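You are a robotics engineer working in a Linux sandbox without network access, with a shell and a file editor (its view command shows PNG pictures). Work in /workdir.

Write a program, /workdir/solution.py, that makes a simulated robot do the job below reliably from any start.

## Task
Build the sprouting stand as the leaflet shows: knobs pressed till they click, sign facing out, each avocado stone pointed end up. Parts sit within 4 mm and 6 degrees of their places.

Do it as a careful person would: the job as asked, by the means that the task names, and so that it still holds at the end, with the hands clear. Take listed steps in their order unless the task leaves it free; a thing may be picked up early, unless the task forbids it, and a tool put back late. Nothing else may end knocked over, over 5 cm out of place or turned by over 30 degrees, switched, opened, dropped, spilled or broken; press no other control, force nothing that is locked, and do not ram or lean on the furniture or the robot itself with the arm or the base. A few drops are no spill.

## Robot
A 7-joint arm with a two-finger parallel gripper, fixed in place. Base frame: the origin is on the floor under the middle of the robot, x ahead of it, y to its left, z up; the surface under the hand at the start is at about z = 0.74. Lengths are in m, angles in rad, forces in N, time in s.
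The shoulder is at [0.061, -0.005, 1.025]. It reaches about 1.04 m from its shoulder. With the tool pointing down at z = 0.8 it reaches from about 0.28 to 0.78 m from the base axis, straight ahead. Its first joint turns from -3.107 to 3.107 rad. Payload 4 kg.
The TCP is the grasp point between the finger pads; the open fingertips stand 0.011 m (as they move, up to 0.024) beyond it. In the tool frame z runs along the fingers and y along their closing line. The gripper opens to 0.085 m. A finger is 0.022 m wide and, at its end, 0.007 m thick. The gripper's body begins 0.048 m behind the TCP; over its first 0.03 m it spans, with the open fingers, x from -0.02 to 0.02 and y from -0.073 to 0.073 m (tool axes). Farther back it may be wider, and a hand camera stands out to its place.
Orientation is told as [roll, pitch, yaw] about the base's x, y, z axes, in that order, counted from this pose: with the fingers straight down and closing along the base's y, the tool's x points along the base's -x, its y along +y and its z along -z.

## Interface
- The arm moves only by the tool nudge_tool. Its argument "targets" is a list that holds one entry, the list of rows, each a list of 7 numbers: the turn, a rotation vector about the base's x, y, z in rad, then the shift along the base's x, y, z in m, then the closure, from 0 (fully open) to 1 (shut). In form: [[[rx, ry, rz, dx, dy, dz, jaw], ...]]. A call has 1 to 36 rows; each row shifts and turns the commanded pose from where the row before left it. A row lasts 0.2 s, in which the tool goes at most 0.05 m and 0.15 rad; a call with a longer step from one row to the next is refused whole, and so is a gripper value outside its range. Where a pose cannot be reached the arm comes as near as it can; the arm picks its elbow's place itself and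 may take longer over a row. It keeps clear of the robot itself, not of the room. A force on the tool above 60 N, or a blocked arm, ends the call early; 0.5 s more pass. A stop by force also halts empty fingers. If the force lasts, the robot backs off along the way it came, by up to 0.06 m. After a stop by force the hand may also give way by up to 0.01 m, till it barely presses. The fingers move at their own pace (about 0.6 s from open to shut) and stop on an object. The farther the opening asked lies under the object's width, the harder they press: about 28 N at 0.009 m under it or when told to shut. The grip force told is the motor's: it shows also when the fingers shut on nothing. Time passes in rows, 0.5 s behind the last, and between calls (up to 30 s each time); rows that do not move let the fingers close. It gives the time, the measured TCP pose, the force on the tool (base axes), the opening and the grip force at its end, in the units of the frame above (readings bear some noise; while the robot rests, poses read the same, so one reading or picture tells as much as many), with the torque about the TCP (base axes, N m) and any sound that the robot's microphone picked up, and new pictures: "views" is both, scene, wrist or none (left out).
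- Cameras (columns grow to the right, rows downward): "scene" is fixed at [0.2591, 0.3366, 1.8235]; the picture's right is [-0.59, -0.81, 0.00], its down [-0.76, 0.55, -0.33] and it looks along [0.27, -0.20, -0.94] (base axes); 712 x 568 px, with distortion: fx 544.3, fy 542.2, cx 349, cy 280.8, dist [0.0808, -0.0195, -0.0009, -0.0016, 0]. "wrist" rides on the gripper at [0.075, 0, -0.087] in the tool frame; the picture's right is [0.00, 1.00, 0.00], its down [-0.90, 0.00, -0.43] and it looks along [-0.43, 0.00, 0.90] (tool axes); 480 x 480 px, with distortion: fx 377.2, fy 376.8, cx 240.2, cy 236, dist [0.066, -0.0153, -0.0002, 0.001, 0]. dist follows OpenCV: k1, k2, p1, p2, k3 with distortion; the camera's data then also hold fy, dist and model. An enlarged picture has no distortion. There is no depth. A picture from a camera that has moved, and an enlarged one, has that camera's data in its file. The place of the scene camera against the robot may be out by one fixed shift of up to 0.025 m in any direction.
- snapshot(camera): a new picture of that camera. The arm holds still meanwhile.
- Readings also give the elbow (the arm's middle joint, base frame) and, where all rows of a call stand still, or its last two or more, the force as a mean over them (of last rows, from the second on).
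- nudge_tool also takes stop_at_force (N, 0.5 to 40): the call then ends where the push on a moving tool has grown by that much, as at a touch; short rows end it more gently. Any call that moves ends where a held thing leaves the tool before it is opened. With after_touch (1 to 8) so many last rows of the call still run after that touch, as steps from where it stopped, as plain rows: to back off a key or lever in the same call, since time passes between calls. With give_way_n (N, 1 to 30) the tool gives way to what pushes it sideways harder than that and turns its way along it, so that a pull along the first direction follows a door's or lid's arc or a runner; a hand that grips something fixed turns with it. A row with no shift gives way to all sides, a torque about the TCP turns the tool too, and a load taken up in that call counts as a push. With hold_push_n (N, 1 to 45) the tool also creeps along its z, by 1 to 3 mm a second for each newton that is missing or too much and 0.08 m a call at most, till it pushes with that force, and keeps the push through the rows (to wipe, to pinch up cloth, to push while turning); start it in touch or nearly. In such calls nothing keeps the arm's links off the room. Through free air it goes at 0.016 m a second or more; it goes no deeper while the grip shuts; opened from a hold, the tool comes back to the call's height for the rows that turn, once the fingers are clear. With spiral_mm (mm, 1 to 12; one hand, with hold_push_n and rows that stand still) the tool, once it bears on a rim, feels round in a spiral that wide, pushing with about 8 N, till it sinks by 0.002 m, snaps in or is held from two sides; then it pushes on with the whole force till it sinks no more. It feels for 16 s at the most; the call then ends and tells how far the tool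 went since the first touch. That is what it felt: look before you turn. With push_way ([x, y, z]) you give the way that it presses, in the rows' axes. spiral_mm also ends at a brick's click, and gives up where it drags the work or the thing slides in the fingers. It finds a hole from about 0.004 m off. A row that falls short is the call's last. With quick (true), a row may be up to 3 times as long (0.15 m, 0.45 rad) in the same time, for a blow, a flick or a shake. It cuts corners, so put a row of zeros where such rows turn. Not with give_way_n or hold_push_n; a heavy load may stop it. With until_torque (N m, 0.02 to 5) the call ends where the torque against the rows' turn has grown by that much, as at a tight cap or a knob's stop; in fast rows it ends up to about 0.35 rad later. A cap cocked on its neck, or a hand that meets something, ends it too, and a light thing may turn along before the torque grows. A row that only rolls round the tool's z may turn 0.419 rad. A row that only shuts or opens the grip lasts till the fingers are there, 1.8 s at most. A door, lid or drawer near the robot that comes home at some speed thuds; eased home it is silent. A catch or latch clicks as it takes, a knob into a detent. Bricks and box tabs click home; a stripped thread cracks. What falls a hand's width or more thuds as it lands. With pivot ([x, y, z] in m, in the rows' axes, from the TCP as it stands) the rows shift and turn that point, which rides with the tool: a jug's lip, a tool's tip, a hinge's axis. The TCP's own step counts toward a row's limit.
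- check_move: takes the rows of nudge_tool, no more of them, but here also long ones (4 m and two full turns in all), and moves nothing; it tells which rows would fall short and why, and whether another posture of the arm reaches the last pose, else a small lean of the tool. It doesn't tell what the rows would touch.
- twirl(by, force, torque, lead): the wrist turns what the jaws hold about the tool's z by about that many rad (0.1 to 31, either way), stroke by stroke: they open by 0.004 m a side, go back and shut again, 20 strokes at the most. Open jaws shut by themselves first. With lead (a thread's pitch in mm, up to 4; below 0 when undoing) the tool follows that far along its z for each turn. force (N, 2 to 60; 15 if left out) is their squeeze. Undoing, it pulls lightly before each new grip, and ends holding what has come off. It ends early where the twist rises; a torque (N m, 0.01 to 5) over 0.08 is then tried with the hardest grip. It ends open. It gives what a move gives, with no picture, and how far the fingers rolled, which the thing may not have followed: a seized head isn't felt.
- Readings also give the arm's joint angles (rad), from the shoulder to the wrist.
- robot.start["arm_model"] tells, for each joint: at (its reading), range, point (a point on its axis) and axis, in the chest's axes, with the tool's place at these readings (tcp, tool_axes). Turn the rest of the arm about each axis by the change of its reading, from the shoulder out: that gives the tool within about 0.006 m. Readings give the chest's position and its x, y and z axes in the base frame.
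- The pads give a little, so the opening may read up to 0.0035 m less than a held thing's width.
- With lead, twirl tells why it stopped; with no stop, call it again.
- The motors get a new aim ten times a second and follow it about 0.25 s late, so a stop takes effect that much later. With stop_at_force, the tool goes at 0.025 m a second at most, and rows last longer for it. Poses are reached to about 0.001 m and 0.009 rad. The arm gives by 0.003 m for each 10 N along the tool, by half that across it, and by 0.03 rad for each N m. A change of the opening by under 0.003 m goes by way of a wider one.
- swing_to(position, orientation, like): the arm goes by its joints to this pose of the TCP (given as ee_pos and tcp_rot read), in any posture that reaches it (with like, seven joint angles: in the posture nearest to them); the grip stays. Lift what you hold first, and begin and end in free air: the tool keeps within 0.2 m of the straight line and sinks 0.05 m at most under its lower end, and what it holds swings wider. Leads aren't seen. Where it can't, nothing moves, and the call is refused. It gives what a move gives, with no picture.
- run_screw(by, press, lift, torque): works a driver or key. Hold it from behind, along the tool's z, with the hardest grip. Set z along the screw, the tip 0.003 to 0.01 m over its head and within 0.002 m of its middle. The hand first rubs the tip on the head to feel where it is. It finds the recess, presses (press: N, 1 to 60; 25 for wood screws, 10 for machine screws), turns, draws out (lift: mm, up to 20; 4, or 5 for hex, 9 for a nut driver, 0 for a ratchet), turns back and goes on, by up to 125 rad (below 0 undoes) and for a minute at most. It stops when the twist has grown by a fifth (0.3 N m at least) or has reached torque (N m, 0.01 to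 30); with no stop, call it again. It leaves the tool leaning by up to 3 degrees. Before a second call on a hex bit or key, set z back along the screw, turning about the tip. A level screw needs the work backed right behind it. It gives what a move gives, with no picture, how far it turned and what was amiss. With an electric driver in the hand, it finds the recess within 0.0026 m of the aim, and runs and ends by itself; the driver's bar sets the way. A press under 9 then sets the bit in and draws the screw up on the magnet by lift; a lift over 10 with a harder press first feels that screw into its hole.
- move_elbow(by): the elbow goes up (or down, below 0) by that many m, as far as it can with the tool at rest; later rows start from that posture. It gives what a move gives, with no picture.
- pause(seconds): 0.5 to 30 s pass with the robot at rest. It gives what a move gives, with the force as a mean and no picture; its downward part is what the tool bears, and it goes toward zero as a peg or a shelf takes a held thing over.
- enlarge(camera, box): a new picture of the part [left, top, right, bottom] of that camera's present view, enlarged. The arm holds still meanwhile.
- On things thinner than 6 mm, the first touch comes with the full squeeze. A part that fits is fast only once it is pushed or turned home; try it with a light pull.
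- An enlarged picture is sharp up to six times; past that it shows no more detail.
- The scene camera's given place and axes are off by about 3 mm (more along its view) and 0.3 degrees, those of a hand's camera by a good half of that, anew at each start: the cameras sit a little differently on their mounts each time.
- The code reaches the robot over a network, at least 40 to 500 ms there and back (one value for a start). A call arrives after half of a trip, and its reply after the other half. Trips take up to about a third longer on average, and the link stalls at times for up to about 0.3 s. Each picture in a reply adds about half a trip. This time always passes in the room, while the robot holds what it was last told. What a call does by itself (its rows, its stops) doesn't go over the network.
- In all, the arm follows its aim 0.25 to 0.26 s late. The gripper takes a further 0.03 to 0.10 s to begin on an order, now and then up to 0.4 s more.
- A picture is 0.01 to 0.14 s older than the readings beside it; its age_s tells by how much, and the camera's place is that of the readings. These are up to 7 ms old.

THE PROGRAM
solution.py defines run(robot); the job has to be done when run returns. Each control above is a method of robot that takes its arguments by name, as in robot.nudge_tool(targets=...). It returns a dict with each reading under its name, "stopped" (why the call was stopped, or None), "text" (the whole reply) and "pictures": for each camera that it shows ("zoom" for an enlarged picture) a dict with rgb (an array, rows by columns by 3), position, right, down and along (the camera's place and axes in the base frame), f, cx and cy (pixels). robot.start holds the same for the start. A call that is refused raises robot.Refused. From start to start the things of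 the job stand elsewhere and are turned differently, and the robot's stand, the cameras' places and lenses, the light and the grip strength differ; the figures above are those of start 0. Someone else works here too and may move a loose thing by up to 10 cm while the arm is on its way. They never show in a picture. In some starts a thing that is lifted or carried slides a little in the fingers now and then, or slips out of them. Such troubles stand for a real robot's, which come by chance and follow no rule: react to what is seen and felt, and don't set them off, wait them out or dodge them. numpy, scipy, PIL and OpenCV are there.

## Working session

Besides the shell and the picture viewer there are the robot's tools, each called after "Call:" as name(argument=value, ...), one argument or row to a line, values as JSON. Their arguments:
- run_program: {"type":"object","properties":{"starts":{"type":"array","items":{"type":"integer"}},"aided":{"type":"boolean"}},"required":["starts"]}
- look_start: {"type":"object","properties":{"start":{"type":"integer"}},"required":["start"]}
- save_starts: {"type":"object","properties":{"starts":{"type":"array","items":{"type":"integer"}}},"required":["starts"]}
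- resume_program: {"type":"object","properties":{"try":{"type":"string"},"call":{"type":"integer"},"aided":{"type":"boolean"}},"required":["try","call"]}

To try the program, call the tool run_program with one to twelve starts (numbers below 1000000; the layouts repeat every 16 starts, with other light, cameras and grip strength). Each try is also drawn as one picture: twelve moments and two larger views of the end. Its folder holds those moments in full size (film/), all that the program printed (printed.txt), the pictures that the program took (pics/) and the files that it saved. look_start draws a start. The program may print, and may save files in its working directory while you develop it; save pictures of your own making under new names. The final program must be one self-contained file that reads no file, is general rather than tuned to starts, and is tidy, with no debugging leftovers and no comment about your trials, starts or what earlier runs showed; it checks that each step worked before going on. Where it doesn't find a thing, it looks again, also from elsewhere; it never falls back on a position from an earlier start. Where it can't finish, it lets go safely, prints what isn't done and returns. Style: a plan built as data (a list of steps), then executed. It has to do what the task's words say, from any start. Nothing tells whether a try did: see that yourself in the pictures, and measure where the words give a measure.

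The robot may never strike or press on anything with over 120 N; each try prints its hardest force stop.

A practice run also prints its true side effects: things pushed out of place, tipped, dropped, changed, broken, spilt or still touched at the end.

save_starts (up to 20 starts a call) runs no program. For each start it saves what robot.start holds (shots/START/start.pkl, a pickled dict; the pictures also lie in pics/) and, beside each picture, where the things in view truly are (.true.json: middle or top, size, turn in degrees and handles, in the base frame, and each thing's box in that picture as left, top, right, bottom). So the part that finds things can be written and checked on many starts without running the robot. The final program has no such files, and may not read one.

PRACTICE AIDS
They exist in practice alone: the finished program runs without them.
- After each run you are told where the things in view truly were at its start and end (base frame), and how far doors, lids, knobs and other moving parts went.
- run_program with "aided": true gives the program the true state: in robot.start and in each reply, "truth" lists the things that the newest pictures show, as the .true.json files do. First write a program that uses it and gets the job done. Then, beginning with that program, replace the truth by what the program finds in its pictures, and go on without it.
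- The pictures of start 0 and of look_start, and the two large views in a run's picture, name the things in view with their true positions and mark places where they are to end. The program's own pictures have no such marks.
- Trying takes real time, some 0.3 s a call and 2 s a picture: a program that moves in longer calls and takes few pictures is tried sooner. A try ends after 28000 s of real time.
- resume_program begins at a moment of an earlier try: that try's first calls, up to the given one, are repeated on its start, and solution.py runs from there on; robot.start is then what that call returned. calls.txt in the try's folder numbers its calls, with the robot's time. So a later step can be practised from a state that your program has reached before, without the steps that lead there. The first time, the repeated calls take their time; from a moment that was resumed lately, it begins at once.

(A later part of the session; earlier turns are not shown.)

```bash
cd /workdir; cat src/e_fit.py src/f_find.py
```

```text
# ---------------------------------------------------------------- fitting shapes to pictures

@dataclass(eq=False)
class Part:
    kind: str
    place: np.ndarray
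    step: "Step" = None

    @property
    def shape(self):
        return SHAPES[self.kind]

    @property
    def middle(self):
        return apply(self.place, self.shape.middle)

    @property
    def hull(self):
        return apply(self.place, self.shape.hull)

    @property
    def top(self):
        return self.hull[:, 2].max()

    @property
    def axis(self):
        return self.place[:3, 2]

    def distance(self, points):
        return self.shape.distance(apply(inverse(self.place), points))

    def moved(self, change):
        """This part shifted by change[:3] and turned about its middle by change[3:]."""
        rotation = turn(change[3:]) @ self.place[:3, :3]
        return Part(self.kind, pose(self.middle + change[:3] - rotation @ self.shape.middle, rotation))


def freedom(shifts, turns, axes=np.eye(3)):
    """The motions that a fit may make, one standard deviation each: mm along and degrees about these axes."""
    return block_diag(axes * np.multiply(shifts, MM), axes * np.multiply(turns, DEG))


ON_TABLE = freedom((6, 6, 0), (0, 0, 5))
UPRIGHT = freedom((6, 6, 3), (0, 0, 5))
LOOSE = freedom((6, 6, 6), (8, 8, 8))


def in_sight(points, eye, others):
    """Which of the points none of the parts hides from the eye."""
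    seen = np.ones(len(points), bool)
    for other in others:
        if seen.any():
            into = inverse(other.place)
            seen[seen] = ~other.shape.hides(apply(into, points[seen]), apply(into, eye[:3, 3]))
    return seen


def unhidden(points, view, others):
    """Which of the points the view shows, past the hand and past the other parts."""
    seen = view.shows(points)
    seen[seen] = in_sight(points[seen], view.eye, others)
    return seen


def outline(part, view, others=(), spacing=4):
    """The part's edges that the view shows: points in the room, and the edges' normals in the picture."""
    spacing = min(spacing * view.pixel_size(part.middle), max(part.shape.radius / 5, 2 * MM))
    points, tangents = part.shape.edges(apply(inverse(part.place), view.eye[:3, 3]), spacing)
    points, tangents = apply(part.place, points), tangents @ part.place[:3, :3].T
    way = (view.project(points + spacing * tangents) - view.project(points))
    seen = np.linalg.norm(way, axis=1) > 0.3 * spacing / view.pixel_size(part.middle)
    seen[seen] = unhidden(points[seen], view, others)
    return points[seen], unit(way[seen])[:, ::-1] * [1, -1]


def outlines(group, view, others):
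    """The outline of a group of parts."""
    return map(np.concatenate, zip(*(outline(part, view, [p for p in (*group, *others) if p is not part]) for part in group)))


def edges_across(view, points, normals, reach):
    """All edges within reach along each point's normal: offsets in pixels, contrasts, and strengths (0 to 1)."""
    offsets = np.arange(-np.ceil(2 * reach), np.ceil(2 * reach) + 1) / 2
    contrast = view.contrast(view.project(points), normals, offsets)
    before, here, after = contrast[:, :-2], contrast[:, 1:-1], contrast[:, 2:]
    between = np.clip(0.25 * (before - after) / np.minimum(before - 2 * here + after, -1e-9), -0.25, 0.25)
    return offsets[1:-1] + between, here, (here > before) * (here >= after) * here ** 2 / (here ** 2 + FAINT ** 2)


def nearest_edges(view, points, normals, reach):
    """For each point, the offset and the strength of the likeliest edge."""
    offsets, contrasts, strengths = edges_across(view, points, normals, reach)
    best = np.arange(len(points)), (strengths * contrasts ** 0.25 * np.exp(-(offsets / reach) ** 2)).argmax(axis=1)
    return offsets[best], strengths[best]


def edge_terms(group, view, others, reach):
    """Misses in pixels, their weights, and how they change with the group's pose and with the camera's."""
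    points, normals = outlines(group, view, others)
    if len(points) < 3:
        return np.zeros(0), np.zeros(0), np.zeros((0, 12))
    misses, weights = nearest_edges(view, points, normals, reach)
    eye = view.eye
    local = (points - eye[:3, 3]) @ eye[:3, :3]
    slope = normals * view.focal / local[:, 2:]
    slope = np.c_[slope, -np.sum(slope * local[:, :2], axis=1) / local[:, 2]]
    pull = slope @ eye[:3, :3].T
    return misses, weights, np.c_[pull, np.cross(points - group[0].middle, pull), -slope, -np.cross(local, slope)]


def settle(misses, weights, slopes, so_far, scale):
    """The robust least-squares step, for unknowns that each have a prior of one standard deviation."""
    step = np.zeros(len(so_far))
    for spread in scale * np.array([4, 2, 1.4, 1, 1]):
        weighted = slopes.T * weights / (1 + ((misses - slopes @ step) / spread) ** 2) ** 2
        step = np.linalg.solve(weighted @ slopes + np.eye(len(step)), weighted @ misses - so_far)
    return step


def carried(riders, before, after):
    """The parts that ride on one that goes from before to after."""
    return [Part(rider.kind, after.place @ inverse(before.place) @ rider.place) for rider in riders]


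def fit(part, views, motions, others=(), reaches=(5, 3, 2, 1.5), riders=()):
    """The part moved so that its edges, and those of the parts that ride on it, lie on those of the pictures."""
    so_far, fitted = np.zeros(motions.shape[1]), part
    for reach in reaches if views else ():
        group = [fitted, *carried(riders, part, fitted)]
        misses, weights, slopes = map(np.concatenate, zip(*(edge_terms(group, v, others, reach) for v in views)))
        so_far += settle(misses, weights, slopes[:, :6] @ motions, so_far, 0.25 + 0.3 * reach)
        fitted = part.moved(motions @ so_far)
    return fitted


def support(part, views, others=(), unseen=0.0, riders=()):
    """The share of the part's edges that the pictures show, less chance hits; unseen if they hardly show its place."""
    total, count = 0.0, 0
    for view in views:
        points, normals = outlines([part, *riders], view, others)
        if len(points):
            offsets, _, strengths = edges_across(view, points, normals, 7)
            pixels = view.project(points)
            shares = 1 / KDTree(pixels).query_ball_point(pixels, 2, return_length=True)  # edges in line count once
            hits = [(strengths * np.exp(-((offsets - shift) / 1.2) ** 2)).max(axis=1) @ shares for shift in (0, -4.5, 4.5)]
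            total, count = total + hits[0] - 0.4 * (hits[1] + hits[2]), count + shares.sum()
    return total / (count + 4) if count >= 15 else unseen


def calibrate(camera, base, views):
    """Fits the camera's place on the tool and the base together, allowing for noisy readings; returns the base."""
    views = [view for view in views if len(outline(base, view)[0]) > 100]
    shared = block_diag(freedom((6, 6, 1), (0, 0, 3)), freedom((2, 2, 2), (0.25, 0.25, 0.25)))
    noise = freedom((0.15, 0.15, 0.15), (0.04, 0.04, 0.04))
    so_far, fitted, mount = np.zeros(12 + 6 * len(views)), base, camera.mount
    for reach in (10, 8, 6, 4, 3, 2, 2, 2):
        misses, weights, slopes = zip(*(edge_terms([fitted], view, (), reach) for view in views))
        own = block_diag(*(slope[:, 6:] @ noise for slope in slopes))
        so_far += settle(np.concatenate(misses) - own @ so_far[12:], np.concatenate(weights),
                         np.c_[np.vstack(slopes) @ shared, own], so_far, 0.25 + 0.3 * reach)
        change = shared @ so_far[:12]
        fitted, camera.mount = base.moved(change[:6]), mount @ pose(change[6:9], turn(change[9:]))
    return fitted


# ---------------------------------------------------------------- finding parts

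WORK_AREA = np.array([[0.15, -0.42], [1.02, 0.82]])
FIXTURE_HEIGHT = 14 * MM
LANDINGS = np.array([0, 14, 30, 90, 122]) * MM  # the tops of table, fixtures, base, deck and seated beakers
LYING = {"board": [about_y(np.pi / 2)], "sign": [turn([np.pi / 2, 0, 0])], "knob": [about_y(120 * DEG), about_y(88 * DEG)],
         "beaker": [about_y(np.pi / 2)], "collar": [about_y(62 * DEG), about_y(np.pi / 2)],
         "stone": [about_y(116 * DEG)]}
ASKEW = {  # with a corner on a slot's rim, or on the long edge
    "board": [turn([angle * DEG, 0, 0]) for angle in (15, 27, 90)], "sign": [about_y(14 * DEG)]}


def yawed(shape, rotations):
    """These rotations at all headings, in steps that suit the shape's size."""
    count = int(np.clip(shape.radius / (1.1 * MM), 12, 90))
    return [about_z(yaw) @ rotation for rotation in rotations
            for yaw in np.arange(1 if shape.round and abs(rotation[2, 2]) > 0.999 else count) * 2 * np.pi / count]


def attitudes(kind, tier):
    """Rotations and heights over the table to try: as laid out (tier 0), fallen flat (1), fallen anyhow (2)."""
    shape = SHAPES[kind]
    if tier == 0:
        levels = {"board": [5], "sign": [5], "deck": [2, 13], "stone": [0, 4]}.get(kind, [0])
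        rotations = yawed(shape, [np.eye(3)])
        return rotations[:len(rotations) if kind in ("base", "rack") else (len(rotations) + 1) // 2], np.array(levels) * MM
    flat = [np.eye(3)] + LYING.get(kind, []) + [about_y(np.pi)] * shape.round
    if tier == 1:
        return yawed(shape, flat + ASKEW.get(kind, [])), LANDINGS
    if shape.round:
        return yawed(shape, [about_y(angle * DEG) for angle in range(0, 181, 18)]), LANDINGS
    tilts = [turn(np.eye(3)[axis] * angle * DEG) for axis in (0, 1) for angle in (-72, -54, -36, -18, 18, 36, 54, 72)]
    tilts = tilts[1:7] + [about_y(angle * DEG) for angle in (-18, -9, 9, 18)] if kind == "deck" else tilts
    return yawed(shape, [tilt @ flat[-1] for tilt in tilts]), LANDINGS[:3]


def sighted_share(test, points, views):
    """For sets of points (last axis but one), the share of their sightings that pass test(view, cells)."""
    hits = sightings = 0
    for view in views:
        cells = view.cells(view.project(points))
        hits, sightings = hits + test(view, cells).sum(axis=-1), sightings + view.free[cells].sum(axis=-1)
    return hits / np.maximum(sightings, 0.6 * points.shape[-2])


def colour_share(kind, points, views):
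    return sighted_share(lambda view, cells: view.coloured(kind, cells), points, views)


def edge_share(part, shifts, views):
    """How well the edges of the part, shifted by each of these, meet edges in the pictures."""
    total, weight = np.zeros(len(shifts)), np.zeros(len(shifts))
    for view in views:
        spacing = max(part.shape.radius / 6, 3 * MM)
        points, tangents = part.shape.edges(apply(inverse(part.place), view.eye[:3, 3]), spacing)
        points, tangents = apply(part.place, points), tangents @ part.place[:3, :3].T
        way = view.project(points + MM * tangents) - view.project(points)
        sizes = np.minimum(np.linalg.norm(way, axis=1) * view.pixel_size(part.middle) / MM, 1)
        bins = np.round(np.arctan2(way[:, 0], -way[:, 1]) * 8 / np.pi).astype(int) % 8
        rows, columns = view.cells(view.project(points + shifts[:, None]))
        total += view.edge_maps[bins, rows, columns] @ sizes / (sizes.sum() + 1e-6)
        weight += view.free[rows, columns] @ sizes / (sizes.sum() + 1e-6)
    return total / (weight + 0.5) / 100


def table_area(views, table):
    """The work area, cut down to the table between its front edge and the wall."""
    grid = np.mgrid[0.1:WORK_AREA[1, 0] + 0.05:0.005, -0.3:0.6:0.01, table:table + 1].reshape(3, -1, 90).transpose(1, 2, 0)
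    on_table = grid[colour_share("table", grid, views) > 0.2, 0, 0]
    return np.array([[on_table.min() + 0.01, WORK_AREA[0, 1]], [on_table.max() - 0.025, WORK_AREA[1, 1]]])


def best_shifts(part, shifts, views):
    """The part at those of the shifts that suit the pictures best, as (score, part)."""
    found = []
    for count, least in ((5, 0.25), (20, 0.45)):
        scores = colour_share(part.kind, apply(part.place, part.shape.inside[:count]) + shifts[:, None], views)
        shifts, scores = shifts[scores > least], scores[scores > least] * (0.1 if part.shape.clear else 0.5)
    if len(shifts):
        middle = shifts.mean(axis=0)
        scores = scores + edge_share(Part(part.kind, shifted(part.place, middle)), shifts - middle, views)
        for _ in range(3):
            best = scores.argmax()
            found.append((scores[best], Part(part.kind, shifted(part.place, shifts[best]))))
            scores[np.linalg.norm((shifts - shifts[best]) * [1, 1, 1.6], axis=1) < 0.02] = -1
    return found


def guesses(kind, views, world, tier, where):
    """The best coarse matches over these cells of the world, as (score, part), the best first."""
    shape, found, cells = SHAPES[kind], [], world.grid[where]
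    rotations, levels = attitudes(kind, tier)
    step = 4 * MM if shape.radius < 0.08 else 7 * MM
    around = np.mgrid[-1:2, -1:2, 0:1].reshape(3, -1).T * min(shape.size[:2].max() / 2.5, 0.026)
    tile = np.mgrid[-0.07:0.0699:step, -0.07:0.0699:step, 0:1].reshape(3, -1).T
    footing = world.footing(shape.radius)
    for corner in product(*(np.arange(ends.min(), ends.max(), 0.14) for ends in cells.T if len(ends))):
        centre = np.array([*np.add(corner, 0.07), world.table])
        seeing = [view for view in views if view.shows(centre + tile[::37]).mean() > 0.15]
        seeing = sorted(seeing, key=lambda view: -view.shows(centre + tile[::37]).mean())[:4]
        spots = np.vstack([tile[(where & (footing > level))[world.cells(centre + tile)]] + UP * level for level in levels])
        if seeing:
            spots = spots[np.any([colour_share(kind, centre + spots[:, None] + around + UP * height, seeing) > 0.06
                                  for height in (0.005, shape.middle[2])], axis=0)]
        for rotation in rotations if seeing and len(spots) else ():
            place = pose(centre - rotation @ shape.middle, rotation)
            found += best_shifts(Part(kind, raised(place, world.table - apply(place, shape.hull)[:, 2].min())), spots, seeing)
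    return sorted(found, key=lambda guess: -guess[0])


def overlap(part, other, share=0.08):
    """Whether more than this share of the part would be inside the other."""
    if length(part.middle - other.middle) > part.shape.radius + other.shape.radius:
        return False
    if part.kind == other.kind and length(part.middle - other.middle) < 0.8 * part.shape.size.min():
        return True
    if other.shape.clear and abs((part.middle - other.middle) @ other.axis) > 0.4 * other.shape.size[2]:
        return False
    return (other.distance(apply(part.place, part.shape.inside)) < -2.5 * MM).mean() > share


def colour_match(part, views, others):
    """The share of what the pictures show of the part that has its colour; a half if they show none of it."""
    points = apply(part.place, part.shape.inside)
    hits = [view.coloured(part.kind, view.cells(view.project(points)))[unhidden(points, view, others)] for view in views]
    return np.concatenate([*hits, [0.5] * 10]).mean()


def belief(part, views, others):
    """How well the pictures bear out the part, by edges and colour."""
    return support(part, views, others) * min(1.0, colour_match(part, views, others) / 0.5)


def search(kind, views, world, others, tier, where):
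    """Fitted candidates that leave the known parts their room, as (belief, part), the best first."""
    tried, results = [], []
    for score, guess in guesses(kind, views, world, tier, where):
        near = [other for other in tried if length(other.middle - guess.middle) < 0.015]
        if (len(near) >= (2, 8, 12)[tier] or any(overlap(guess, other, 0.35) for other in others)
                or any(length(turn_of(other.place[:3, :3].T @ guess.place[:3, :3])) < 0.3 for other in near)):
            continue
        if len(tried) >= (12, 30, 40)[tier] or score < 0.12:
            break
        tried.append(guess)
        seeing = [view for view in views if view.shows(apply(guess.place, guess.shape.inside)).mean() > 0.3]
        motions = LOOSE if tier or kind == "deck" else UPRIGHT if kind == "stone" else ON_TABLE
        part = fit(guess, seeing, motions, others, (7, 5, 3, 2, 1.5))
        if world.area[0, 0] + 0.01 < part.middle[0] < world.area[1, 0]:
            results.append((belief(part, seeing, others), part))
    kept = []
    for share, part in sorted(results, key=lambda result: -result[0]):
        if not any(overlap(part, other) for other in [*others, *(other for _, other in kept)]):
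            kept.append((share, part))
    return kept
```

```bash
cd /workdir; cat src/j_eyes.py
```

```text
# ---------------------------------------------------------------- looking

KIT = {"base": 1, "deck": 1, "rack": 1, "sign": 1, "board": 2, "collar": 3, "stone": 3, "knob": 2, "beaker": 3}
SURE = {"base": 0.38, "deck": 0.38, "rack": 0.4, "sign": 0.3, "board": 0.37, "collar": 0.3, "stone": 0.33,
        "knob": 0.38, "beaker": 0.27}
ROUNDS = [  # rings of (the TCP's distance from the shoulder's axis, twist of the hand, bearings)
    [(0.347, 0, (-30, -5, 20, 45, 70)), (0.657, 0, (66, 50, 34, 18, 2, -14))],
    [(0.61, 50, (-22, -4, 14, 32, 50)), (0.47, -50, (78, 56, 34, 12, -10))],
]
SURVEY_LEVEL = 1.076
RACK_SLOTS = [("sign", -50.1, -90), ("board", 1.7, 0), ("board", 51.7, 0)]


def turned_over(place):
    """The four ways in which the sign can fill this place."""
    middle = SHAPES["sign"].middle
    flips = [np.diag(signs) for signs in ((1.0, 1, 1), (-1.0, -1, 1), (1.0, -1, -1), (-1.0, 1, -1))]
    return [place @ pose(middle - flip @ middle, flip) for flip in flips]


def lettering(sign, views, others):
    """How much chalk the pictures show where this sign has its word: 1 plenty, -1 none, 0 not in sight."""
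    band = apply(sign.place, np.mgrid[-30:31:1.0, -2.1:-2, 40:48:1.0].reshape(3, -1).T * MM)
    board = apply(sign.place, np.mgrid[-36:37:4.0, -2.1:-2, 20:56:4.0].reshape(3, -1).T * MM)
    total = weight = 0.0
    for view in views:
        facing = unit(sign.middle - view.eye[:3, 3]) @ sign.place[:3, 1]
        seen = [points[unhidden(points, view, others)] for points in (band, board)]
        if facing > 0.25 and min(len(seen[0]) / len(band), len(seen[1]) / len(board)) > 0.3:
            chalk, ground = (view.logs()[view.cells(view.project(points))][:, 2] for points in seen)
            total += facing * np.clip((chalk.mean() - np.percentile(ground, 20) - 0.25) / 0.15, -1, 1)
            weight += facing
    return total / (weight + 0.1)


def in_line(part, other, eye):
    """Whether the two parts may overlap as this eye sees them."""
    rays = part.middle - eye[:3, 3], other.middle - eye[:3, 3]
    return angle_between(*rays) < part.shape.radius / length(rays[0]) + other.shape.radius / length(rays[1])


def right_way_round(part, views, others):
    """A round part, or the same turned end for end. A beaker's ends differ only by the rings of its foot."""
    def evidence(way):
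        if part.kind != "beaker":
            return support(way, views, others)
        return max(support(Part("beaker's foot", shifted(way.place, way.axis * shift * MM)), views, others)
                   for shift in np.arange(-4, 4.5, 0.5))

    return max(part, fit(part.moved(np.r_[0, 0, 0, np.pi * part.place[:3, 0]]), views, LOOSE, others), key=evidence)


def at_right_hole(deck, views, others):
    """The deck, or the same some holes further on: as they are all alike, it fits fairly well there too."""
    def evidence(way):
        return support(way, views, others) * colour_match(way, views, others) + 0.02 * (way is deck)

    return max(deck, *(fit(Part("deck", deck.place @ pose([x * MM, 0, 0])), views, LOOSE, others, (7, 5, 3, 2, 1.5))
                       for x in (-144, -72, 72, 144)), key=evidence)


class Eyes:
    """Keeps the world up to date with what the wrist camera shows."""

    def __init__(self, robot, arm, world, pilot):
        self.robot, self.arm, self.world, self.pilot = robot, arm, world, pilot
        self.camera = Camera()
        self.first_views, self.first_places, self.open_ground = [], None, None
        self.mirages = []
        self.at_a_loss = True

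    def snap(self):
        return View(self.camera, self.robot.snapshot(camera="wrist")["pictures"]["wrist"], self.arm.tool, self.arm.opening)

    def close_up(self, part, view):
        """An enlarged picture of the part, from where this view was taken."""
        pixels = view.project(part.hull)
        middle, half = (pixels.min(axis=0) + pixels.max(axis=0)) / 2, 0.6 * np.ptp(pixels, axis=0).max()
        box = np.clip([*(middle - half), *(middle + half)], 0, len(view.free))
        picture = self.robot.enlarge(camera="wrist", box=box.round().astype(int).tolist())["pictures"]["zoom"]
        return View(self.camera, picture, view.tool, self.arm.opening)

    def look_over_table(self, rings):
        arm, views = self.arm, []
        poses = [pose([arm.shoulder[0], 0, SURVEY_LEVEL] + about_z(bearing * DEG) @ [radius, 0, 0],
                      tool_axes((180 + bearing + twist) * DEG, 34 * DEG))
                 for radius, twist, bearings in rings for bearing in bearings]
        arm.jaw = 0.0
        if self.world.gaps is not None:
            self.pilot.travel(poses[0])
        for tool in poses:
            if arm.swing(tool):
                break
        for tool in poses:
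            arm.glide(*arm.route(arm.aim, tool))
            views.append(self.snap())
        return views

    def look_around(self, part, count, slants=(30, 45), distance=0.27):
        """Yields pictures of the part from well-spread directions."""
        def likeness(a, b):
            return 2.5 * (a[2] @ b[2]) ** 2 + a[2] @ b[2] + 3 * np.exp(-(angle_between(a[1][:3, 2], b[1][:3, 2]) / 0.5) ** 2)

        options, body, skyline = [], self.pilot.body(), self.pilot.skyline()
        for yaw, slant, side in product(range(0, 360, 15), slants, (-1, 1)):
            axes = tool_axes(yaw * DEG, (17 + side * slant) * DEG)
            sight = axes @ self.camera.mount[:3, :3] @ unit([0, -0.15, 1])
            for away in distance + np.array([0, 0.07, 0.14]):
                tool = pose(part.middle - away * sight - axes @ self.camera.mount[:3, 3], axes)
                if np.isfinite(self.arm.strain(tool)) and self.world.headroom(tool, body, skyline) > 0:
                    eye, others = tool @ self.camera.mount, self.world.but(part)
                    seen = in_sight(apply(part.place, part.shape.inside), eye, others)
                    merged = any(other.kind == part.kind == "stone" and in_line(part, other, eye) for other in others)
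                    facing = sight @ part.place[:3, 1] if part.kind == "sign" else 0
                    cost = self.arm.strain(tool) + 8 * away - 3 * seen.mean() + 3 * merged - 2 * facing
                    options.append((cost, tool, unit(sight[:2])))
                    break
        taken = []
        for _ in range(count if options else 0):
            taken.append(min(options, key=lambda option: option[0] + sum(likeness(option, old) for old in taken)
                             + 0.02 * len(self.arm.sweep(self.arm.aim, option[1]))))
            self.pilot.travel(taken[-1][1])
            yield self.snap()

    def measure_axis(self, stone):
        """Finds the stone's axis where the planes cross that enlarged pictures show it in; returns the plain pictures."""
        others, views, planes = self.world.but(stone), [], 0.02 * np.eye(3)
        for view in self.look_around(stone, 2, (55, 65), 0.22):
            sight = unit(stone.middle - view.eye[:3, 3])
            side = unit(np.cross(sight, stone.axis))
            motions = freedom((2, 2, 2), (4, 0, 10), np.c_[side, np.cross(sight, side), sight])
            fitted = fit(stone, [view], motions, others, (8, 5, 3, 2, 1.5))
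            fitted = fit(fitted, [self.close_up(fitted, view)], motions, others, (8, 6, 4, 3, 2))
            normal = np.cross(sight, fitted.axis)
            planes += np.outer(normal, normal)
            views.append(view)
        stone.place = stone.moved(np.r_[0, 0, 0, turn_of(aligning(stone.axis, np.linalg.solve(planes, stone.axis)))]).place
        return views

    def get_bearings(self):
        """Finds the base, calibrates the camera on it, and finds the other parts as they are laid out."""
        world = self.world
        for count in (1, 1, 2, 2):
            views = [view for rings in ROUNDS[:count] for view in self.look_over_table(rings)]
            self.camera.balance(views)
            world.area = table_area(views, world.table)
            world.parts = [base for _, base in search("base", views, world, [], 0, world.around())[:1]]
            world.map_clutter(views)
            close = list(self.look_around(world.base, 5, (10, 30), 0.2)) if world.parts else []
            if close and self.calibrate_on_base(views, close):
                self.find_all(views + close, world.around(), True, [])
                self.first_views = [view.shed() for view in views]
                self.first_places = world.heights(world.parts) > 0
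                self.open_ground = cv2.erode(world.clutter, disc(0.01)) < 0.03
                return
        raise Trouble("did not find the base")

    def calibrate_on_base(self, views, close):
        """Returns whether the base, the one way round or the other, fits the survey and each close picture."""
        trials = []
        for place in alike("base", self.world.base.place):
            self.camera.mount = NOMINAL_MOUNT
            base = calibrate(self.camera, Part("base", place), views + close)
            shares = [support(base, group, unseen=0.3) for group in (views, *([view] for view in close))]
            trials.append((np.mean(shares), min(shares), base, self.camera.mount))
        _, least, base, mount = max(trials, key=lambda trial: trial[0])
        good = least > 0.55 * SURE["base"]
        self.camera.mount = mount if good else NOMINAL_MOUNT
        if good:
            self.world.parts, self.world.table = [base], base.place[2, 3]
        return good

    def survey(self, hints):
        """Checks the known parts, and finds the others where the table has changed or else anywhere."""
        world, views = self.world, self.look_over_table(ROUNDS[0])
        self.review(views)
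        likely = world.changed(views, self.first_views) & self.open_ground | self.first_places
        self.find_all(views, world.around() if self.at_a_loss else likely, False, hints)

    def find_all(self, views, where, as_laid_out, hints):
        """Finds the missing parts, if need be from more sides, and maps the clutter. Hints are parts that may be there."""
        self.mirages = []
        for rings in (None, *ROUNDS[1:]):
            views = views + (self.look_over_table(rings) if rings else [])
            self.world.map_clutter(views)
            for kind in KIT:
                self.find(kind, views, where, as_laid_out, hints)
            self.at_a_loss = any(self.missing(kind) for kind in KIT if kind != "rack")
            if not self.at_a_loss:
                break
        self.world.map_clutter(views)

    def review(self, views):
        """Forgets the parts that are no longer where they were."""
        world = self.world
        self.relocate(world.base, views)
        for part in world.but(world.base):
            others = world.but(part)
            if part.step:
                there = part.kind not in ("collar", "stone") or colour_match(part, views, others) > 0.25
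            else:
                part.place = fit(part, views, ON_TABLE, others).place
                there = support(part, views, others, unseen=1) > 0.75 * SURE[part.kind]
            if not there:
                world.parts.remove(part)

    def in_rack(self):
        """The parts that the rack's slots may hold."""
        return [Part(kind, rack.place @ pose(np.array([x, 0, 5]) * MM, about_z(yaw * DEG)))
                for rack in self.world.of("rack") for kind, x, yaw in RACK_SLOTS]

    def missing(self, kind):
        return KIT[kind] - len(self.world.of(kind))

    def find(self, kind, views, where, as_laid_out, hints):
        """Adds the missing parts of this kind; doubtful ones only after a closer look."""
        world, found = self.world, []
        for hint in (*hints, *self.in_rack()) if self.missing(kind) else ():
            if hint.kind == kind:
                hint = fit(hint, views, ON_TABLE if as_laid_out else LOOSE, world.parts)
                found.append((support(hint, views, world.parts) + 0.03, hint))
        for tier in range(1 if kind == "rack" else 3):
            if not self.missing(kind):
                return
            found += search(kind, views, world, world.parts, tier, where)
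            plain, looks = as_laid_out and tier == 0, KIT[kind] + 2
            for share, part in sorted(found, key=lambda result: -result[0]):
                if not (self.missing(kind) and looks) or share < (0.5 if plain or tier == 2 else 1.1) * SURE[kind]:
                    break
                if any(overlap(part, other) for other in world.parts + [m for s, m in self.mirages if share < s + 0.08]):
                    continue
                if kind == "rack" or plain and kind not in ("sign", "deck") and share > SURE[kind]:
                    world.parts.append(part)
                elif not self.examine(part, plain):
                    self.mirages.append((share, part))
                    looks -= 1

    def examine(self, guess, plain):
        """Looks closely at a guess and adds the part that is there; returns whether there is one."""
        world, kind = self.world, guess.kind
        views = list(self.look_around(guess, 2 if plain else 3))
        fitted = fit(guess, views, ON_TABLE if plain and kind != "deck" else LOOSE, world.parts)
        found = [(max(belief(fitted, views, world.parts), support(fitted, views, world.parts) - 0.04), fitted)]
        for tier in range(0 if plain and found[0][0] > SURE[kind] else 3):
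            found += [(share - 0.02 * tier, part) for share, part in
                      search(kind, views, world, world.parts, tier, world.around(guess.middle, 0.035))]
        share, part = max(found, key=lambda result: result[0])
        if part.shape.round and not plain:
            part = right_way_round(part, views, world.parts)
        if kind == "deck":
            part = at_right_hole(part, views, world.parts)
            share = max(share, belief(part, views, world.parts))
        if share > SURE[kind]:
            world.parts.append(part)
            if kind == "sign":
                self.read_sign(part, views)
        return share > SURE[kind]

    def find_anew(self, part, plain):
        """Replaces what is known of the part by what a close look shows there."""
        self.world.parts.remove(part)
        if not self.examine(part, plain):
            raise Trouble(f"lost sight of the {part.kind}")

    def read_sign(self, sign, views):
        """Turns the sign's frame to where the pictures show its lettering; returns how clearly they do."""
        others = self.world.but(sign)
        readings = [(lettering(Part("sign", place), views, others), place) for place in turned_over(sign.place)]
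        reading, sign.place = max(readings, key=lambda option: option[0] + 0.1 * option[1][2, 2])
        return reading

    def relocate(self, part, views, held=()):
        """Fits a loose part, or the base with all that is seated on it; returns whether the pictures bear it out."""
        world, kind = self.world, part.kind
        riders = world.seated if kind == "base" else []
        motions = freedom((5, 5, 2), (2, 2, 4)) if kind == "deck" else UPRIGHT if kind == "stone" else ON_TABLE
        if any(load.kind == "deck" for load in held):  # it hides all that shows how far the base has slid lengthwise
            motions = freedom((0.2, 6, 0), (0, 0, 5), part.place[:3, :3])
        others = [*world.but(part, *riders), *held]

        def weigh(guess, reaches=(8, 5, 3, 2, 1.5)):
            fitted = fit(guess, views, motions, others, reaches, carried(riders, part, guess))
            hue = 1 if kind == "base" else min(1, 0.6 + colour_match(fitted, views, others))
            return hue * support(fitted, views, others, riders=carried(riders, part, fitted)), fitted

        share, best = weigh(part)
        upright = part.axis[2] > 0.9
        if share < SURE[kind]:
            shifts = np.array([(0, 0, 0), (2, 0, 0), (-2, 0, 0), (0, 2, 0), (0, -2, 0)])
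            if part.shape.round and not upright:
                rolled = np.outer(range(-36, 37, 6), unit(np.cross(part.axis, UP)))
                shifts = (shifts + rolled[:, None]).reshape(-1, 3)
            rivals = [weigh(Part(kind, shifted(part.place, shift * MM)), (4, 3, 2, 1.5)) for shift in shifts]
            share, best = max((share, best), *rivals, key=lambda result: result[0])
        if share < SURE[kind] and upright and (kind != "base" or len(views) > 1):
            reach = 0.13 if share < 0.7 * SURE[kind] else min(part.shape.radius, 0.13)
            for _, guess in search(kind, views, world, others, 0, world.around(part.middle, reach))[:2]:
                ways = [guess.place @ pose(rotation=about_z(yaw)) for yaw in (0, np.pi)]
                rival = weigh(Part(kind, max(ways, key=lambda place: place[:3, 0] @ part.place[:3, 0])))
                if rival[0] > max(share + 0.1, 0.8 * SURE[kind]):
                    share, best = rival
        if share > 0.7 * SURE[kind]:
            for rider, moved in zip(riders, carried(riders, part, best)):
                rider.place = moved.place
            part.place = (at_right_hole(best, views, others) if kind == "deck" else best).place
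        return share > 0.7 * SURE[kind]

    def confirm(self, part):
        """Measures the part from where the hand is, or else from higher up; returns the picture."""
        for rise in (0, 0.08, 0.1):
            if rise:
                self.arm.go(self.arm.within_reach(raised(self.arm.aim, rise)), rest=2)
            view = self.snap()
            if self.relocate(part, [view], self.measure_load(view)):
                return view
        raise Trouble(f"the {part.kind} is not where it was")

    def measure_load(self, view):
        """Finds how the load lies between the pads; returns it, if there is one, as a part in the room."""
        load = self.pilot.load
        if load is None:
            return []
        before, closing, up = Part(load.kind, view.tool @ load.place), view.tool[:3, 1], way_out(view.tool)
        axes = np.c_[np.cross(closing, up), closing, up]
        roll, twist = {"board": (0, 1.0), "sign": (0, 0.7), "deck": (1.5, 0.2)}.get(load.kind, (0, 0))
        firm = freedom((0.5, 0.3, 0.7), (roll, 0.2, twist), axes)
        fits = [fit(before, [view], firm, (), (4, 3, 2))]

        def merit(part):
            return support(part, [view]) + 0.08 * (part is fits[0])

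        for way, slides in ((axes[:, 0], (0,)), (up, (-4, 0, 4)), (view.tool[:3, 2], (-12, -8, -4, 4, 8, 12))):
            fits += [fit(Part(load.kind, shifted(before.place, way * slide * MM)), [view],
                         np.c_[firm, np.r_[way * 3 * MM, 0, 0, 0]], (), (8, 5, 3, 2)) for slide in slides]
        doubtful = max(map(merit, fits)) < SURE[load.kind] + 0.08
        pads = pose([0, 0, fingertip(self.arm.opening) - 0.008])
        for pitch in (-4, 0, 4) if load.kind == "deck" else range(-15, 16, 5) if doubtful else ():
            pivoted = view.tool @ pads @ pose(rotation=about_y(pitch * DEG)) @ inverse(pads) @ load.place
            fits.append(fit(Part(load.kind, pivoted), [view], freedom((1, 0.3, 3), (roll, 2, twist), axes), (), (10, 6, 4, 2.5)))
        held = max(fits, key=merit)
        held = held if merit(held) > 0.85 * SURE[load.kind] else before
        load.place = inverse(view.tool) @ held.place
        return [held]
```

```bash
cd /workdir; cat src/g_world.py src/h_grasp.py
```

```text
# ---------------------------------------------------------------- the room

CELL = 5 * MM


def surface(blocks, spacing):
    """Points on the faces of these boxes."""
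    points = []
    for block in blocks:
        axes = [np.linspace(-1, 1, 2 + int(2 * half / spacing)) for half in block.half]
        grid = np.stack(np.meshgrid(*axes), axis=-1).reshape(-1, 3)
        points.append(block.middle + block.half * grid[np.abs(grid).max(axis=1) == 1])
    return np.vstack(points)


@lru_cache(None)
def hand_points(opening):
    fingers = finger_blocks(opening)
    return np.vstack([surface(fingers[:4], 6 * MM), surface(fingers[4:], 13 * MM), surface(HAND_BLOCKS, 20 * MM)])


def disc(radius):
    size = 2 * int(round(radius / CELL)) + 1
    return cv2.getStructuringElement(cv2.MORPH_ELLIPSE, (size, size))


def depths(room):
    """For each voxel of the room, how many voxels away the nearest one is that is not of it."""
    squares = np.full(room.shape, np.inf, np.float32)
    for level, layer in enumerate(room):
        flat = cv2.distanceTransform(np.uint8(layer), cv2.DIST_L2, cv2.DIST_MASK_PRECISE).clip(0, 100) ** 2
        for other, least in enumerate(squares):
            np.minimum(least, flat + (other - level) ** 2, out=least)
    return np.sqrt(squares, out=squares)


def filled(canvas, corners, value):
    """The canvas with the convex hull of these (column, row) corners painted on it."""
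    return cv2.fillConvexPoly(canvas, cv2.convexHull(np.int32(np.round(np.clip(corners, -1e4, 1e4)))), float(value))


class World:
    """The parts that are known, and a height map of all else that stands on the table."""

    def __init__(self):
        self.table, self.area, self.parts = 0.74, WORK_AREA, []
        self.grid = np.stack(np.meshgrid(*(np.arange(*ends, CELL) for ends in WORK_AREA.T), indexing="ij"), axis=-1)
        self.clutter = np.zeros(self.grid.shape[:2], np.float32)
        self.bare = self.gaps = None

    def of(self, kind):
        return [part for part in self.parts if part.kind == kind]

    def but(self, *parts):
        return [part for part in self.parts if part not in parts]

    @property
    def base(self):
        return self.of("base")[0]

    @property
    def seated(self):
        return [part for part in self.parts if part.step]

    def cells(self, points):
        indices = np.clip((points[..., :2] - WORK_AREA[0]) / CELL + 0.5, 0, np.array(self.clutter.shape) - 1)
        return indices[..., 0].astype(int), indices[..., 1].astype(int)

    def around(self, point=UP, reach=np.inf):
        """The cells of the table within this reach of the point."""
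        return ((np.abs(self.grid - point[:2]) < reach) & (self.grid > self.area[0]) & (self.grid < self.area[1])).all(axis=-1)

    def changed(self, views, earlier):
        """The cells over which the pictures show news: no known part, and not what earlier ones from these poses show."""
        news = {view: view.changed_since(old, self.table) & ~self.explained(view, SHAPES) for view, old in zip(views, earlier)}
        shares = [sighted_share(lambda view, cells: news[view][cells], self.at_height(level + 0.008)[:, :, None], news)
                  * (self.footing(0.02) > level) for level in LANDINGS]
        return (cv2.dilate(np.max(shares, axis=0), disc(0.015)) > 0.6) & self.around()

    def footing(self, reach):
        """For each cell, the greatest height at which a part that reaches so far could find something to lie on."""
        firm = [part for part in self.parts if part.step or not part.shape.round]
        return cv2.dilate(self.heights(firm), disc(reach)) + FIXTURE_HEIGHT + 2 * MM

    def at_height(self, height):
        return np.dstack([self.grid, np.full(self.clutter.shape, self.table + height)])

    def heights(self, parts):
        heights = np.zeros_like(self.clutter)
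        for part in sorted(parts, key=lambda part: part.top):
            filled(heights, (part.hull[:, 1::-1] - WORK_AREA[0, ::-1]) / CELL, part.top - self.table)
        return heights

    def explained(self, view, kinds):
        """The pixels that show a known part of these kinds."""
        mask = np.zeros(view.free.shape, bool)
        for part in self.parts:
            if part.kind in kinds and view.shows(apply(part.place, part.shape.inside)).any():
                mask |= view.coloured(part.kind) & (filled(np.zeros(mask.shape), view.project(part.hull), 1) > 0)
        return mask

    def map_clutter(self, views):
        """Carves away all room that the pictures look through; the rest is parts or clutter."""
        low, high = ([ndimage.minimum_filter(view.coloured("table") | self.explained(view, kinds), 5) for view in views]
                     for kinds in ((), ("base", "deck", "rack")))
        standing = self.grid[..., 0] > self.area[0, 0] + 0.015
        heights = np.zeros_like(self.clutter)
        for height in np.arange(CELL, 0.3, CELL):
            points, masks = self.at_height(height - CELL / 2)[standing], low if height < 0.03 else high
            standing[standing] = ~np.any([m[v.cells(v.project(points))] for m, v in zip(masks, views)], axis=0)
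            heights[standing] = height
        self.bare = (heights == 0) & (self.grid[..., 0] > self.area[0, 0] + 0.015)
        tan = cv2.dilate(np.uint8(colour_share("rack", self.at_height(0.012)[:, :, None], views) > 0.45), disc(0.01))
        tan = ndimage.binary_closing(tan, disc(0.02)) & (cv2.dilate(cv2.medianBlur(heights, 5), disc(0.02)) < 0.2)
        heights[tan] = np.minimum(heights[tan], FIXTURE_HEIGHT)
        explained = cv2.dilate(self.heights(self.parts), disc(0.01)) > 0
        heights[explained] = 0
        labels, count = ndimage.label(heights > 0)
        apart = ndimage.distance_transform_edt(~explained) * CELL
        slivers = np.r_[False, ndimage.maximum(apart, labels, np.arange(1, count + 1)) < 0.012][labels]
        self.clutter = heights * ~slivers
        room = np.arange(CELL / 2, 0.36, CELL)[:, None, None] > self.clutter
        self.gaps = ((depths(room) - depths(~room) + ~room - 0.5) * CELL).transpose(1, 2, 0)

    def skyline(self, margin, tallest=np.inf):
        """The height that keeps this margin over the parts, and over all clutter that is no taller than this."""
        heights = np.maximum(self.clutter * (self.clutter <= tallest), self.heights(self.parts))
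        return self.table + margin + cv2.dilate(heights, disc(margin))

    def headroom(self, tool, points, skyline):
        """How far these points, which ride with the tool, stay over the skyline."""
        points = apply(tool, points)
        return (points[:, 2] - skyline[self.cells(points)]).min()

    def floor(self, part, *ignored):
        """The lowest height that fingertips may reach round the part."""
        angles = np.arange(16) * np.pi / 8
        ring = (min(part.shape.size[:2].max(), 0.06) / 2 + 0.005) * np.c_[np.cos(angles), np.sin(angles), 0 * angles]
        levels = np.arange(self.table, part.top, MM / 2)
        points = (part.middle + ring)[:, None] * [1, 1, 0] + levels[:, None] * UP
        taken = np.any([other.distance(points) < 0 for other in self.but(part, *ignored)], axis=0)
        margin = {"stone": 0.2, "sign": -0.4}.get(part.kind, 2) * MM  # these may have to be held right on what they lie on
        return max(self.table + min(margin, 0.8 * MM), np.median((taken * levels).max(axis=1)) + margin)

    def gap(self, points):
        """How near these points come to the clutter."""
        voxels = (points - [*WORK_AREA[0], self.table + CELL / 2]) / CELL
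        return ndimage.map_coordinates(self.gaps, voxels.T, order=1, mode="nearest").min()

    def crowding(self, points, way_out, ignored):
        """The cost of having these points of the hand there and of getting them there; infinite if they hit."""
        cost = 1.5 * max(0.0, 1 - self.gap(points) / 0.018) ** 2
        for part in self.but(ignored):
            near = points[(np.linalg.norm(points[:, :2] - part.middle[:2], axis=1) < part.shape.radius + 0.012)
                          & (points[:, 2] < part.top + 0.012)]
            if len(near):
                aside = part.distance(near + np.array([0, 0.008, 0.02, 0.04])[:, None, None] * way_out).min()
                cost += np.inf if aside < 0 else max(0.0, 1 - aside / 0.008) ** 2
        return cost

    def free_spots(self, near, ignored):
        """A few places on the table with room to set a part down."""
        room = ndimage.distance_transform_edt(self.bare & (self.heights(self.but(ignored)) == 0)) * CELL
        merit = (np.minimum(room, 0.09) - 0.06 * np.linalg.norm(self.grid - near[:2], axis=-1)
                 - 0.5 * np.maximum(np.abs(np.linalg.norm(self.grid, axis=-1) - 0.56) - 0.07, 0)
                 - (room < min(ignored.shape.radius + 0.01, 0.07)))
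        spots = []
        for _ in range(3):
            spots.append(np.r_[self.grid[np.unravel_index(merit.argmax(), merit.shape)], self.table])
            merit[np.linalg.norm(self.grid - spots[-1][:2], axis=-1) < 0.1] -= 0.5
        return spots


# ---------------------------------------------------------------- choosing grasps

@dataclass(frozen=True)
class Grip:
    """Pads this far apart, between two heights at this x and y of the part (all in mm), closing along its y as turned
    about its z and tipped about its x (degrees). With roll, the hand is tipped against the faces that it pinches.
    The fingers stay over the part's shoulder."""
    width: float
    heights: tuple
    turn: float = 0.0
    tip: float = 0.0
    roll: float = 0.0
    x: float = 0.0
    y: float = 0.0
    shoulder: float = -np.inf
    cost: float = 0.0

    @property
    def centre(self):
        return np.array([self.x, self.y, np.mean(self.heights)]) * MM

    def axes(self, lean):
        return turn([(self.tip + self.roll) * DEG, 0, 0]) @ tool_axes(self.turn * DEG, lean)

    def contacts(self):
        """For each pad, the line that it should cover, from the grip's centre."""
        lines = [[(0, side * self.width / 2, z - np.mean(self.heights)) for z in np.linspace(*self.heights, 7)]
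                 for side in (-1, 1)]
        return np.array(lines) @ (turn([self.tip * DEG, 0, 0]) @ about_z(self.turn * DEG)).T * MM

    def opening(self, spare):
        return min((self.width + spare) * MM, FULL_OPENING)


def slantwise(kind):
    """Grips for a part that is nearly a ball, closing along any line through its middle or just beside it."""
    shape = SHAPES[kind]
    middle = shape.middle[2] / MM
    return [Grip(np.ptp(shape.hull @ turn([tip * DEG, 0, 0])[:, 1]) / MM - 1, (middle - 1, middle + 1), tip=tip, x=x,
                 cost=1 + abs(x) / 8) for tip in range(-60, 91, 30) for x in (0, -5, 5)]


GRIPS = {
    "board": [Grip(55.8, (50, 68)), Grip(9.8, (50, 68), 90, cost=0.5)],
    "sign": [Grip(80, (40, 56), turn) for turn in (90, 270)] + [Grip(4, (40, 56), turn, cost=0.7) for turn in (0, 180)],
    "deck": [Grip(58, (2, 6), roll=roll, x=x, cost=(roll / 18) ** 2 + (x / 60) ** 2)
             for roll in (0, -8, 8, -16, 16) for x in (0, -36, 36, -72, 72)],
    "knob": [Grip(22, (8, 15))],
    "beaker": [Grip(44, (72, 88))],
    "collar": [Grip(54, (10, 20))],
    "stone": [Grip(38, (17, 22))],
}
RESCUE_GRIPS = {  # good enough to take a fallen part to a free place
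    "board": [Grip(55.8, (z, z + 16), cost=0.5) for z in (4, 27)] + [Grip(7.8, (79, 87), shoulder=72, cost=1)]
    + [Grip(9.8, (z, z + 8), 90, y=y, cost=1) for z in (10, 32, 56) for y in (-19, 19)]
    + [Grip(70, (33, 37), tip=tip, y=y, cost=1) for tip in (-90, 90) for y in (-20, 20)],
    "sign": [Grip(80, (z, z + 16), turn, cost=0.5) for z in (2, 21) for turn in (90, 270)]
    + [Grip(58, (27.5, 30.5), tip=tip, x=x) for tip in (-90, 90) for x in (0, -26, 26)],
    "beaker": [Grip(44, (z, z + 16), cost=0.5) for z in (8, 38)],
    "knob": slantwise("knob"),
    "stone": slantwise("stone"),
}
SPARE_BEFORE, SPARE_AFTER, SQUEEZE = 16, 8, -12
LEANS = np.array([0, *(side * angle for angle in (5, 10, 15, 20, *range(26, 180, 6)) for side in (-1, 1))]) * DEG
HAND_CORNERS = np.vstack([block.corners() for block in HAND_BLOCKS])
WORST_COST, REGRASP_COST = 12.0, 1.0
STONE_PIVOT = 19 * MM * UP


@dataclass
class Move:
    """A part, to be held with the tool at hold (in the part's frame) and taken from start to goal."""
    cost: float
    part: Part = None
    grip: Grip = None
    hold: np.ndarray = None
    start: np.ndarray = None
    goal: np.ndarray = None


def alike(kind, place):
    """All places that look the same as this one."""
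    count = 24 if SHAPES[kind].round else 1 if kind == "sign" else 2
    return [place @ pose(rotation=about_z(2 * np.pi * n / count)) for n in range(count)]


def way_out(tool):
    """Up, as nearly as the pads allow."""
    return unit(UP - tool[2, 1] * tool[:3, 1])


@lru_cache(None)
def best_hold(kind, grip, lean, *floors):
    """The hold that covers the grip best with the fingertips over the floors, and its cost.

    A floor is its normal in the tool's axes and how far the grip's centre is above it.
    """
    axes = grip.axes(lean)
    tips = np.mgrid[-16:17:2, 0:1, -10:24:0.5].reshape(3, -1).T * MM
    corners = tips[:, None] + np.array(list(product((-11, 11), (-grip.width / 2 - 7, grip.width / 2 + 7), [0]))) * MM
    inward = tips[:, None, None] - grip.contacts() @ axes
    depth = np.minimum(inward[..., 2], PAD_HALF_WIDTH - np.abs(inward[..., 0]))
    cover = np.sqrt(np.clip(depth / (6 * MM), 0, 1)).mean(axis=2).min(axis=1)
    costs = 2 * (1 - cover) + 10 * np.abs(tips[:, 0]) + 3 * np.abs(tips[:, 2])
    costs[depth.max(axis=2).min(axis=1) < 0.5 * MM] = np.inf
    for floor in (*floors, (*axes[2], grip.centre[2] - grip.shoulder * MM)):
        costs[(corners @ floor[:3]).min(axis=1) + floor[3] < 0] = np.inf
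    hold = pose(grip.centre + axes @ (tips[costs.argmin()] - UP * fingertip(grip.opening(-1))), axes)
    palm, pads = (SHAPES[kind].distance(apply(hold, surface(blocks, spacing * MM))).min()
                  for blocks, spacing in ((HAND_BLOCKS, 10), (finger_blocks(grip.opening(SPARE_AFTER))[:2], 3)))
    return (costs.min() + grip.cost if palm > 4 * MM and pads > 0 else np.inf), hold


@lru_cache(None)
def rough_holds(*grips):
    """For each grip and lean, about where the tool is in the part's frame."""
    return np.array([[pose(grip.centre - 0.008 * axes[:, 2], axes) for axes in map(grip.axes, LEANS)] for grip in grips])


class Station:
    """A place of a part, and the cost of each way to hold it there. A way indexes grips, leans and places alike.

    At first the costs reckon with the arm alone; the hold and the room round the hand are added when they matter.
    """

    def __init__(self, planner, part, place, grips, spare):
        self.planner, self.part, self.grips, self.spare = planner, part, grips, spare
        self.places = np.array(alike(part.kind, place))
        self.level = planner.world.floor(Part(part.kind, place), part)
        self.holds = rough_holds(*grips)
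        self.strains = np.float32([planner.awkwardness(self.places @ holds[:, None]) for holds in self.holds])
        self.costs = self.strains + np.float32([grip.cost / 2 for grip in grips])[:, None, None]
        self.refined = np.zeros(self.costs.shape, bool)

    def floor(self, way):
        place = self.places[way[2]]
        normal = (place @ self.holds[way[:2]])[2, :3]
        return (*normal.round(3), round(apply(place, self.grips[way[0]].centre)[2] - self.level, 4))

    def cost(self, way, hold):
        opening = self.grips[way[0]].opening(self.spare)
        return self.strains[way] + self.planner.crowding(self.places[way[2]] @ hold, opening, self.part)

    def refine(self, way):
        """Works out this station's share of the cost in full; returns whether that was still to do."""
        if self.refined[way]:
            return False
        extra, hold = best_hold(self.part.kind, self.grips[way[0]], LEANS[way[1]], self.floor(way))
        self.costs[way] = extra / 2 + self.cost(way, hold) if extra < np.inf else np.inf
        self.refined[way] = True
        return True

    def carry_to(self, goal, bound):
        """The cheapest single move from here to the other station, if there is one below the bound."""
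        best, shared = Move(bound), min(len(self.grips), len(goal.grips))
        least = self.costs[:shared].min(axis=2) + goal.costs[:shared].min(axis=2)
        while least.min() < min(best.cost, WORST_COST):
            index = np.unravel_index(least.argmin(), least.shape)
            pick, put = ((*index, station.costs[index].argmin()) for station in (self, goal))
            if self.refine(pick) or goal.refine(put):
                least[index] = self.costs[index].min() + goal.costs[index].min()
                continue
            least[index], grip = np.inf, self.grips[index[0]]
            cost, hold = best_hold(self.part.kind, grip, LEANS[index[1]], self.floor(pick), goal.floor(put))
            cost += self.cost(pick, hold) + goal.cost(put, hold)
            if cost < min(best.cost, WORST_COST):
                best = Move(cost, self.part, grip, hold, self.places[pick[2]], goal.places[put[2]])
        return best

    def way_to(self, goal, rests, moves, bound):
        """The first of at most so many moves to the other station by way of rests, with the cost of them all."""
        best = self.carry_to(goal, bound)
        for rest in rests() if moves > 1 and best.cost > 3 else ():
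            first = self.carry_to(rest, best.cost - REGRASP_COST)
            if first.part:
                later = rest.way_to(goal, rests, moves - 1, best.cost - REGRASP_COST - first.cost)
                if later.part:
                    best = replace(first, cost=first.cost + REGRASP_COST + later.cost)
        return best


class Planner:
    """Finds how to take a part to its seat: in one move, or by way of rests."""

    def __init__(self, arm, world):
        self.arm, self.world = arm, world
        self.failed_grasps = []

    def awkwardness(self, tools):
        """The cost of having the arm at a pose, or at each of an array of poses."""
        dip, roll, lean = (np.clip(-tools[..., 2, axis], -1, 1) for axis in range(3))
        dip, roll, lean = np.arcsin(np.maximum(dip, 0)), np.arcsin(np.abs(roll)), np.arccos(lean)
        over_table = (tools[..., 2, :3] @ HAND_CORNERS.T).min(axis=-1) + tools[..., 2, 3] - self.world.table
        cost = (1.2 * lean ** 2 + 0.4 * lean + 6 * roll ** 2 + 3 * dip ** 4 + np.maximum(0, 1 - over_table / 0.025) ** 2
                + self.arm.strain(tools) + self.arm.strain(pose(0.08 * UP) @ tools))
        return np.where((lean < 70 * DEG) & (roll < 40 * DEG) & (dip < 45 * DEG) & (over_table > 0.005), cost, np.inf)

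    def crowding(self, tool, opening, part):
        """The cost of what is near the hand at this pose, or seems to be because a grasp like it has failed."""
        marks = np.array([[0, -0.03, 0], [0, 0.03, 0], [0, 0, -0.04]])
        apart = [min(np.abs(apply(old, marks * [1, side, 1]) - apply(tool, marks)).max() for side in (-1, 1))
                 for old in self.failed_grasps]
        return (self.world.crowding(apply(tool, hand_points(opening)), way_out(tool), part)
                + 2 * np.exp(-(np.array(apart) / 0.015) ** 2).sum())

    def rests(self, part, seat):
        """Places in which the part would stay put: on the table, a stone aslant in its collar, the sign facing in."""
        shape = part.shape
        if part.kind == "sign":
            yield seat @ pose(rotation=about_z(np.pi))
        for tilt, yaw in product((30, 55), range(0, 360, 45)) if part.kind == "stone" else ():
            yield seat @ pose(STONE_PIVOT, about_z(yaw * DEG) @ about_y(tilt * DEG)) @ pose(-STONE_PIVOT)
        flat = {"sign": [turn([side * np.pi / 2, 0, 0]) for side in (-1, 1)], "deck": [np.eye(3)]}.get(
            part.kind, [np.eye(3), LYING.get(part.kind, [None])[-1]])
        for spot, rotation in product(self.world.free_spots(part.middle, part), flat):
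            count = 1 if shape.round and rotation[2, 2] == 1 else 4 if rotation[2, 2] == 1 else 6
            for yaw in np.arange(count) * (np.pi if rotation[2, 2] == 1 else 2 * np.pi) / count:
                place = pose(spot - about_z(yaw) @ rotation @ shape.middle, about_z(yaw) @ rotation)
                yield raised(place, self.world.table - apply(place, shape.hull)[:, 2].min())

    def stations(self, part, seat):
        """Where the part is, where it is to go, and a function that gives the rests that it may stop at."""
        grips = GRIPS[part.kind] + RESCUE_GRIPS.get(part.kind, [])

        @lru_cache(None)
        def rests():
            return [Station(self, part, place, GRIPS[part.kind] if length((place - seat)[:3, 3]) < 0.03 else grips,
                            SPARE_BEFORE) for place in self.rests(part, seat)]

        return (Station(self, part, part.place, grips, SPARE_BEFORE),
                Station(self, part, seat, GRIPS[part.kind], SPARE_AFTER), rests)

    def to_seat(self, parts, seat):
        """The first move toward having one of the parts in the seat; it has no part if there is none."""
        best, stations = Move(2 * WORST_COST), [self.stations(part, seat) for part in parts]
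        for moves, (start, goal, rests) in product((1, 2, 3), stations):
            if moves < 3 or not best.part:
                best = min(best, start.way_to(goal, rests, moves, best.cost), key=lambda move: move.cost)
        return best
```

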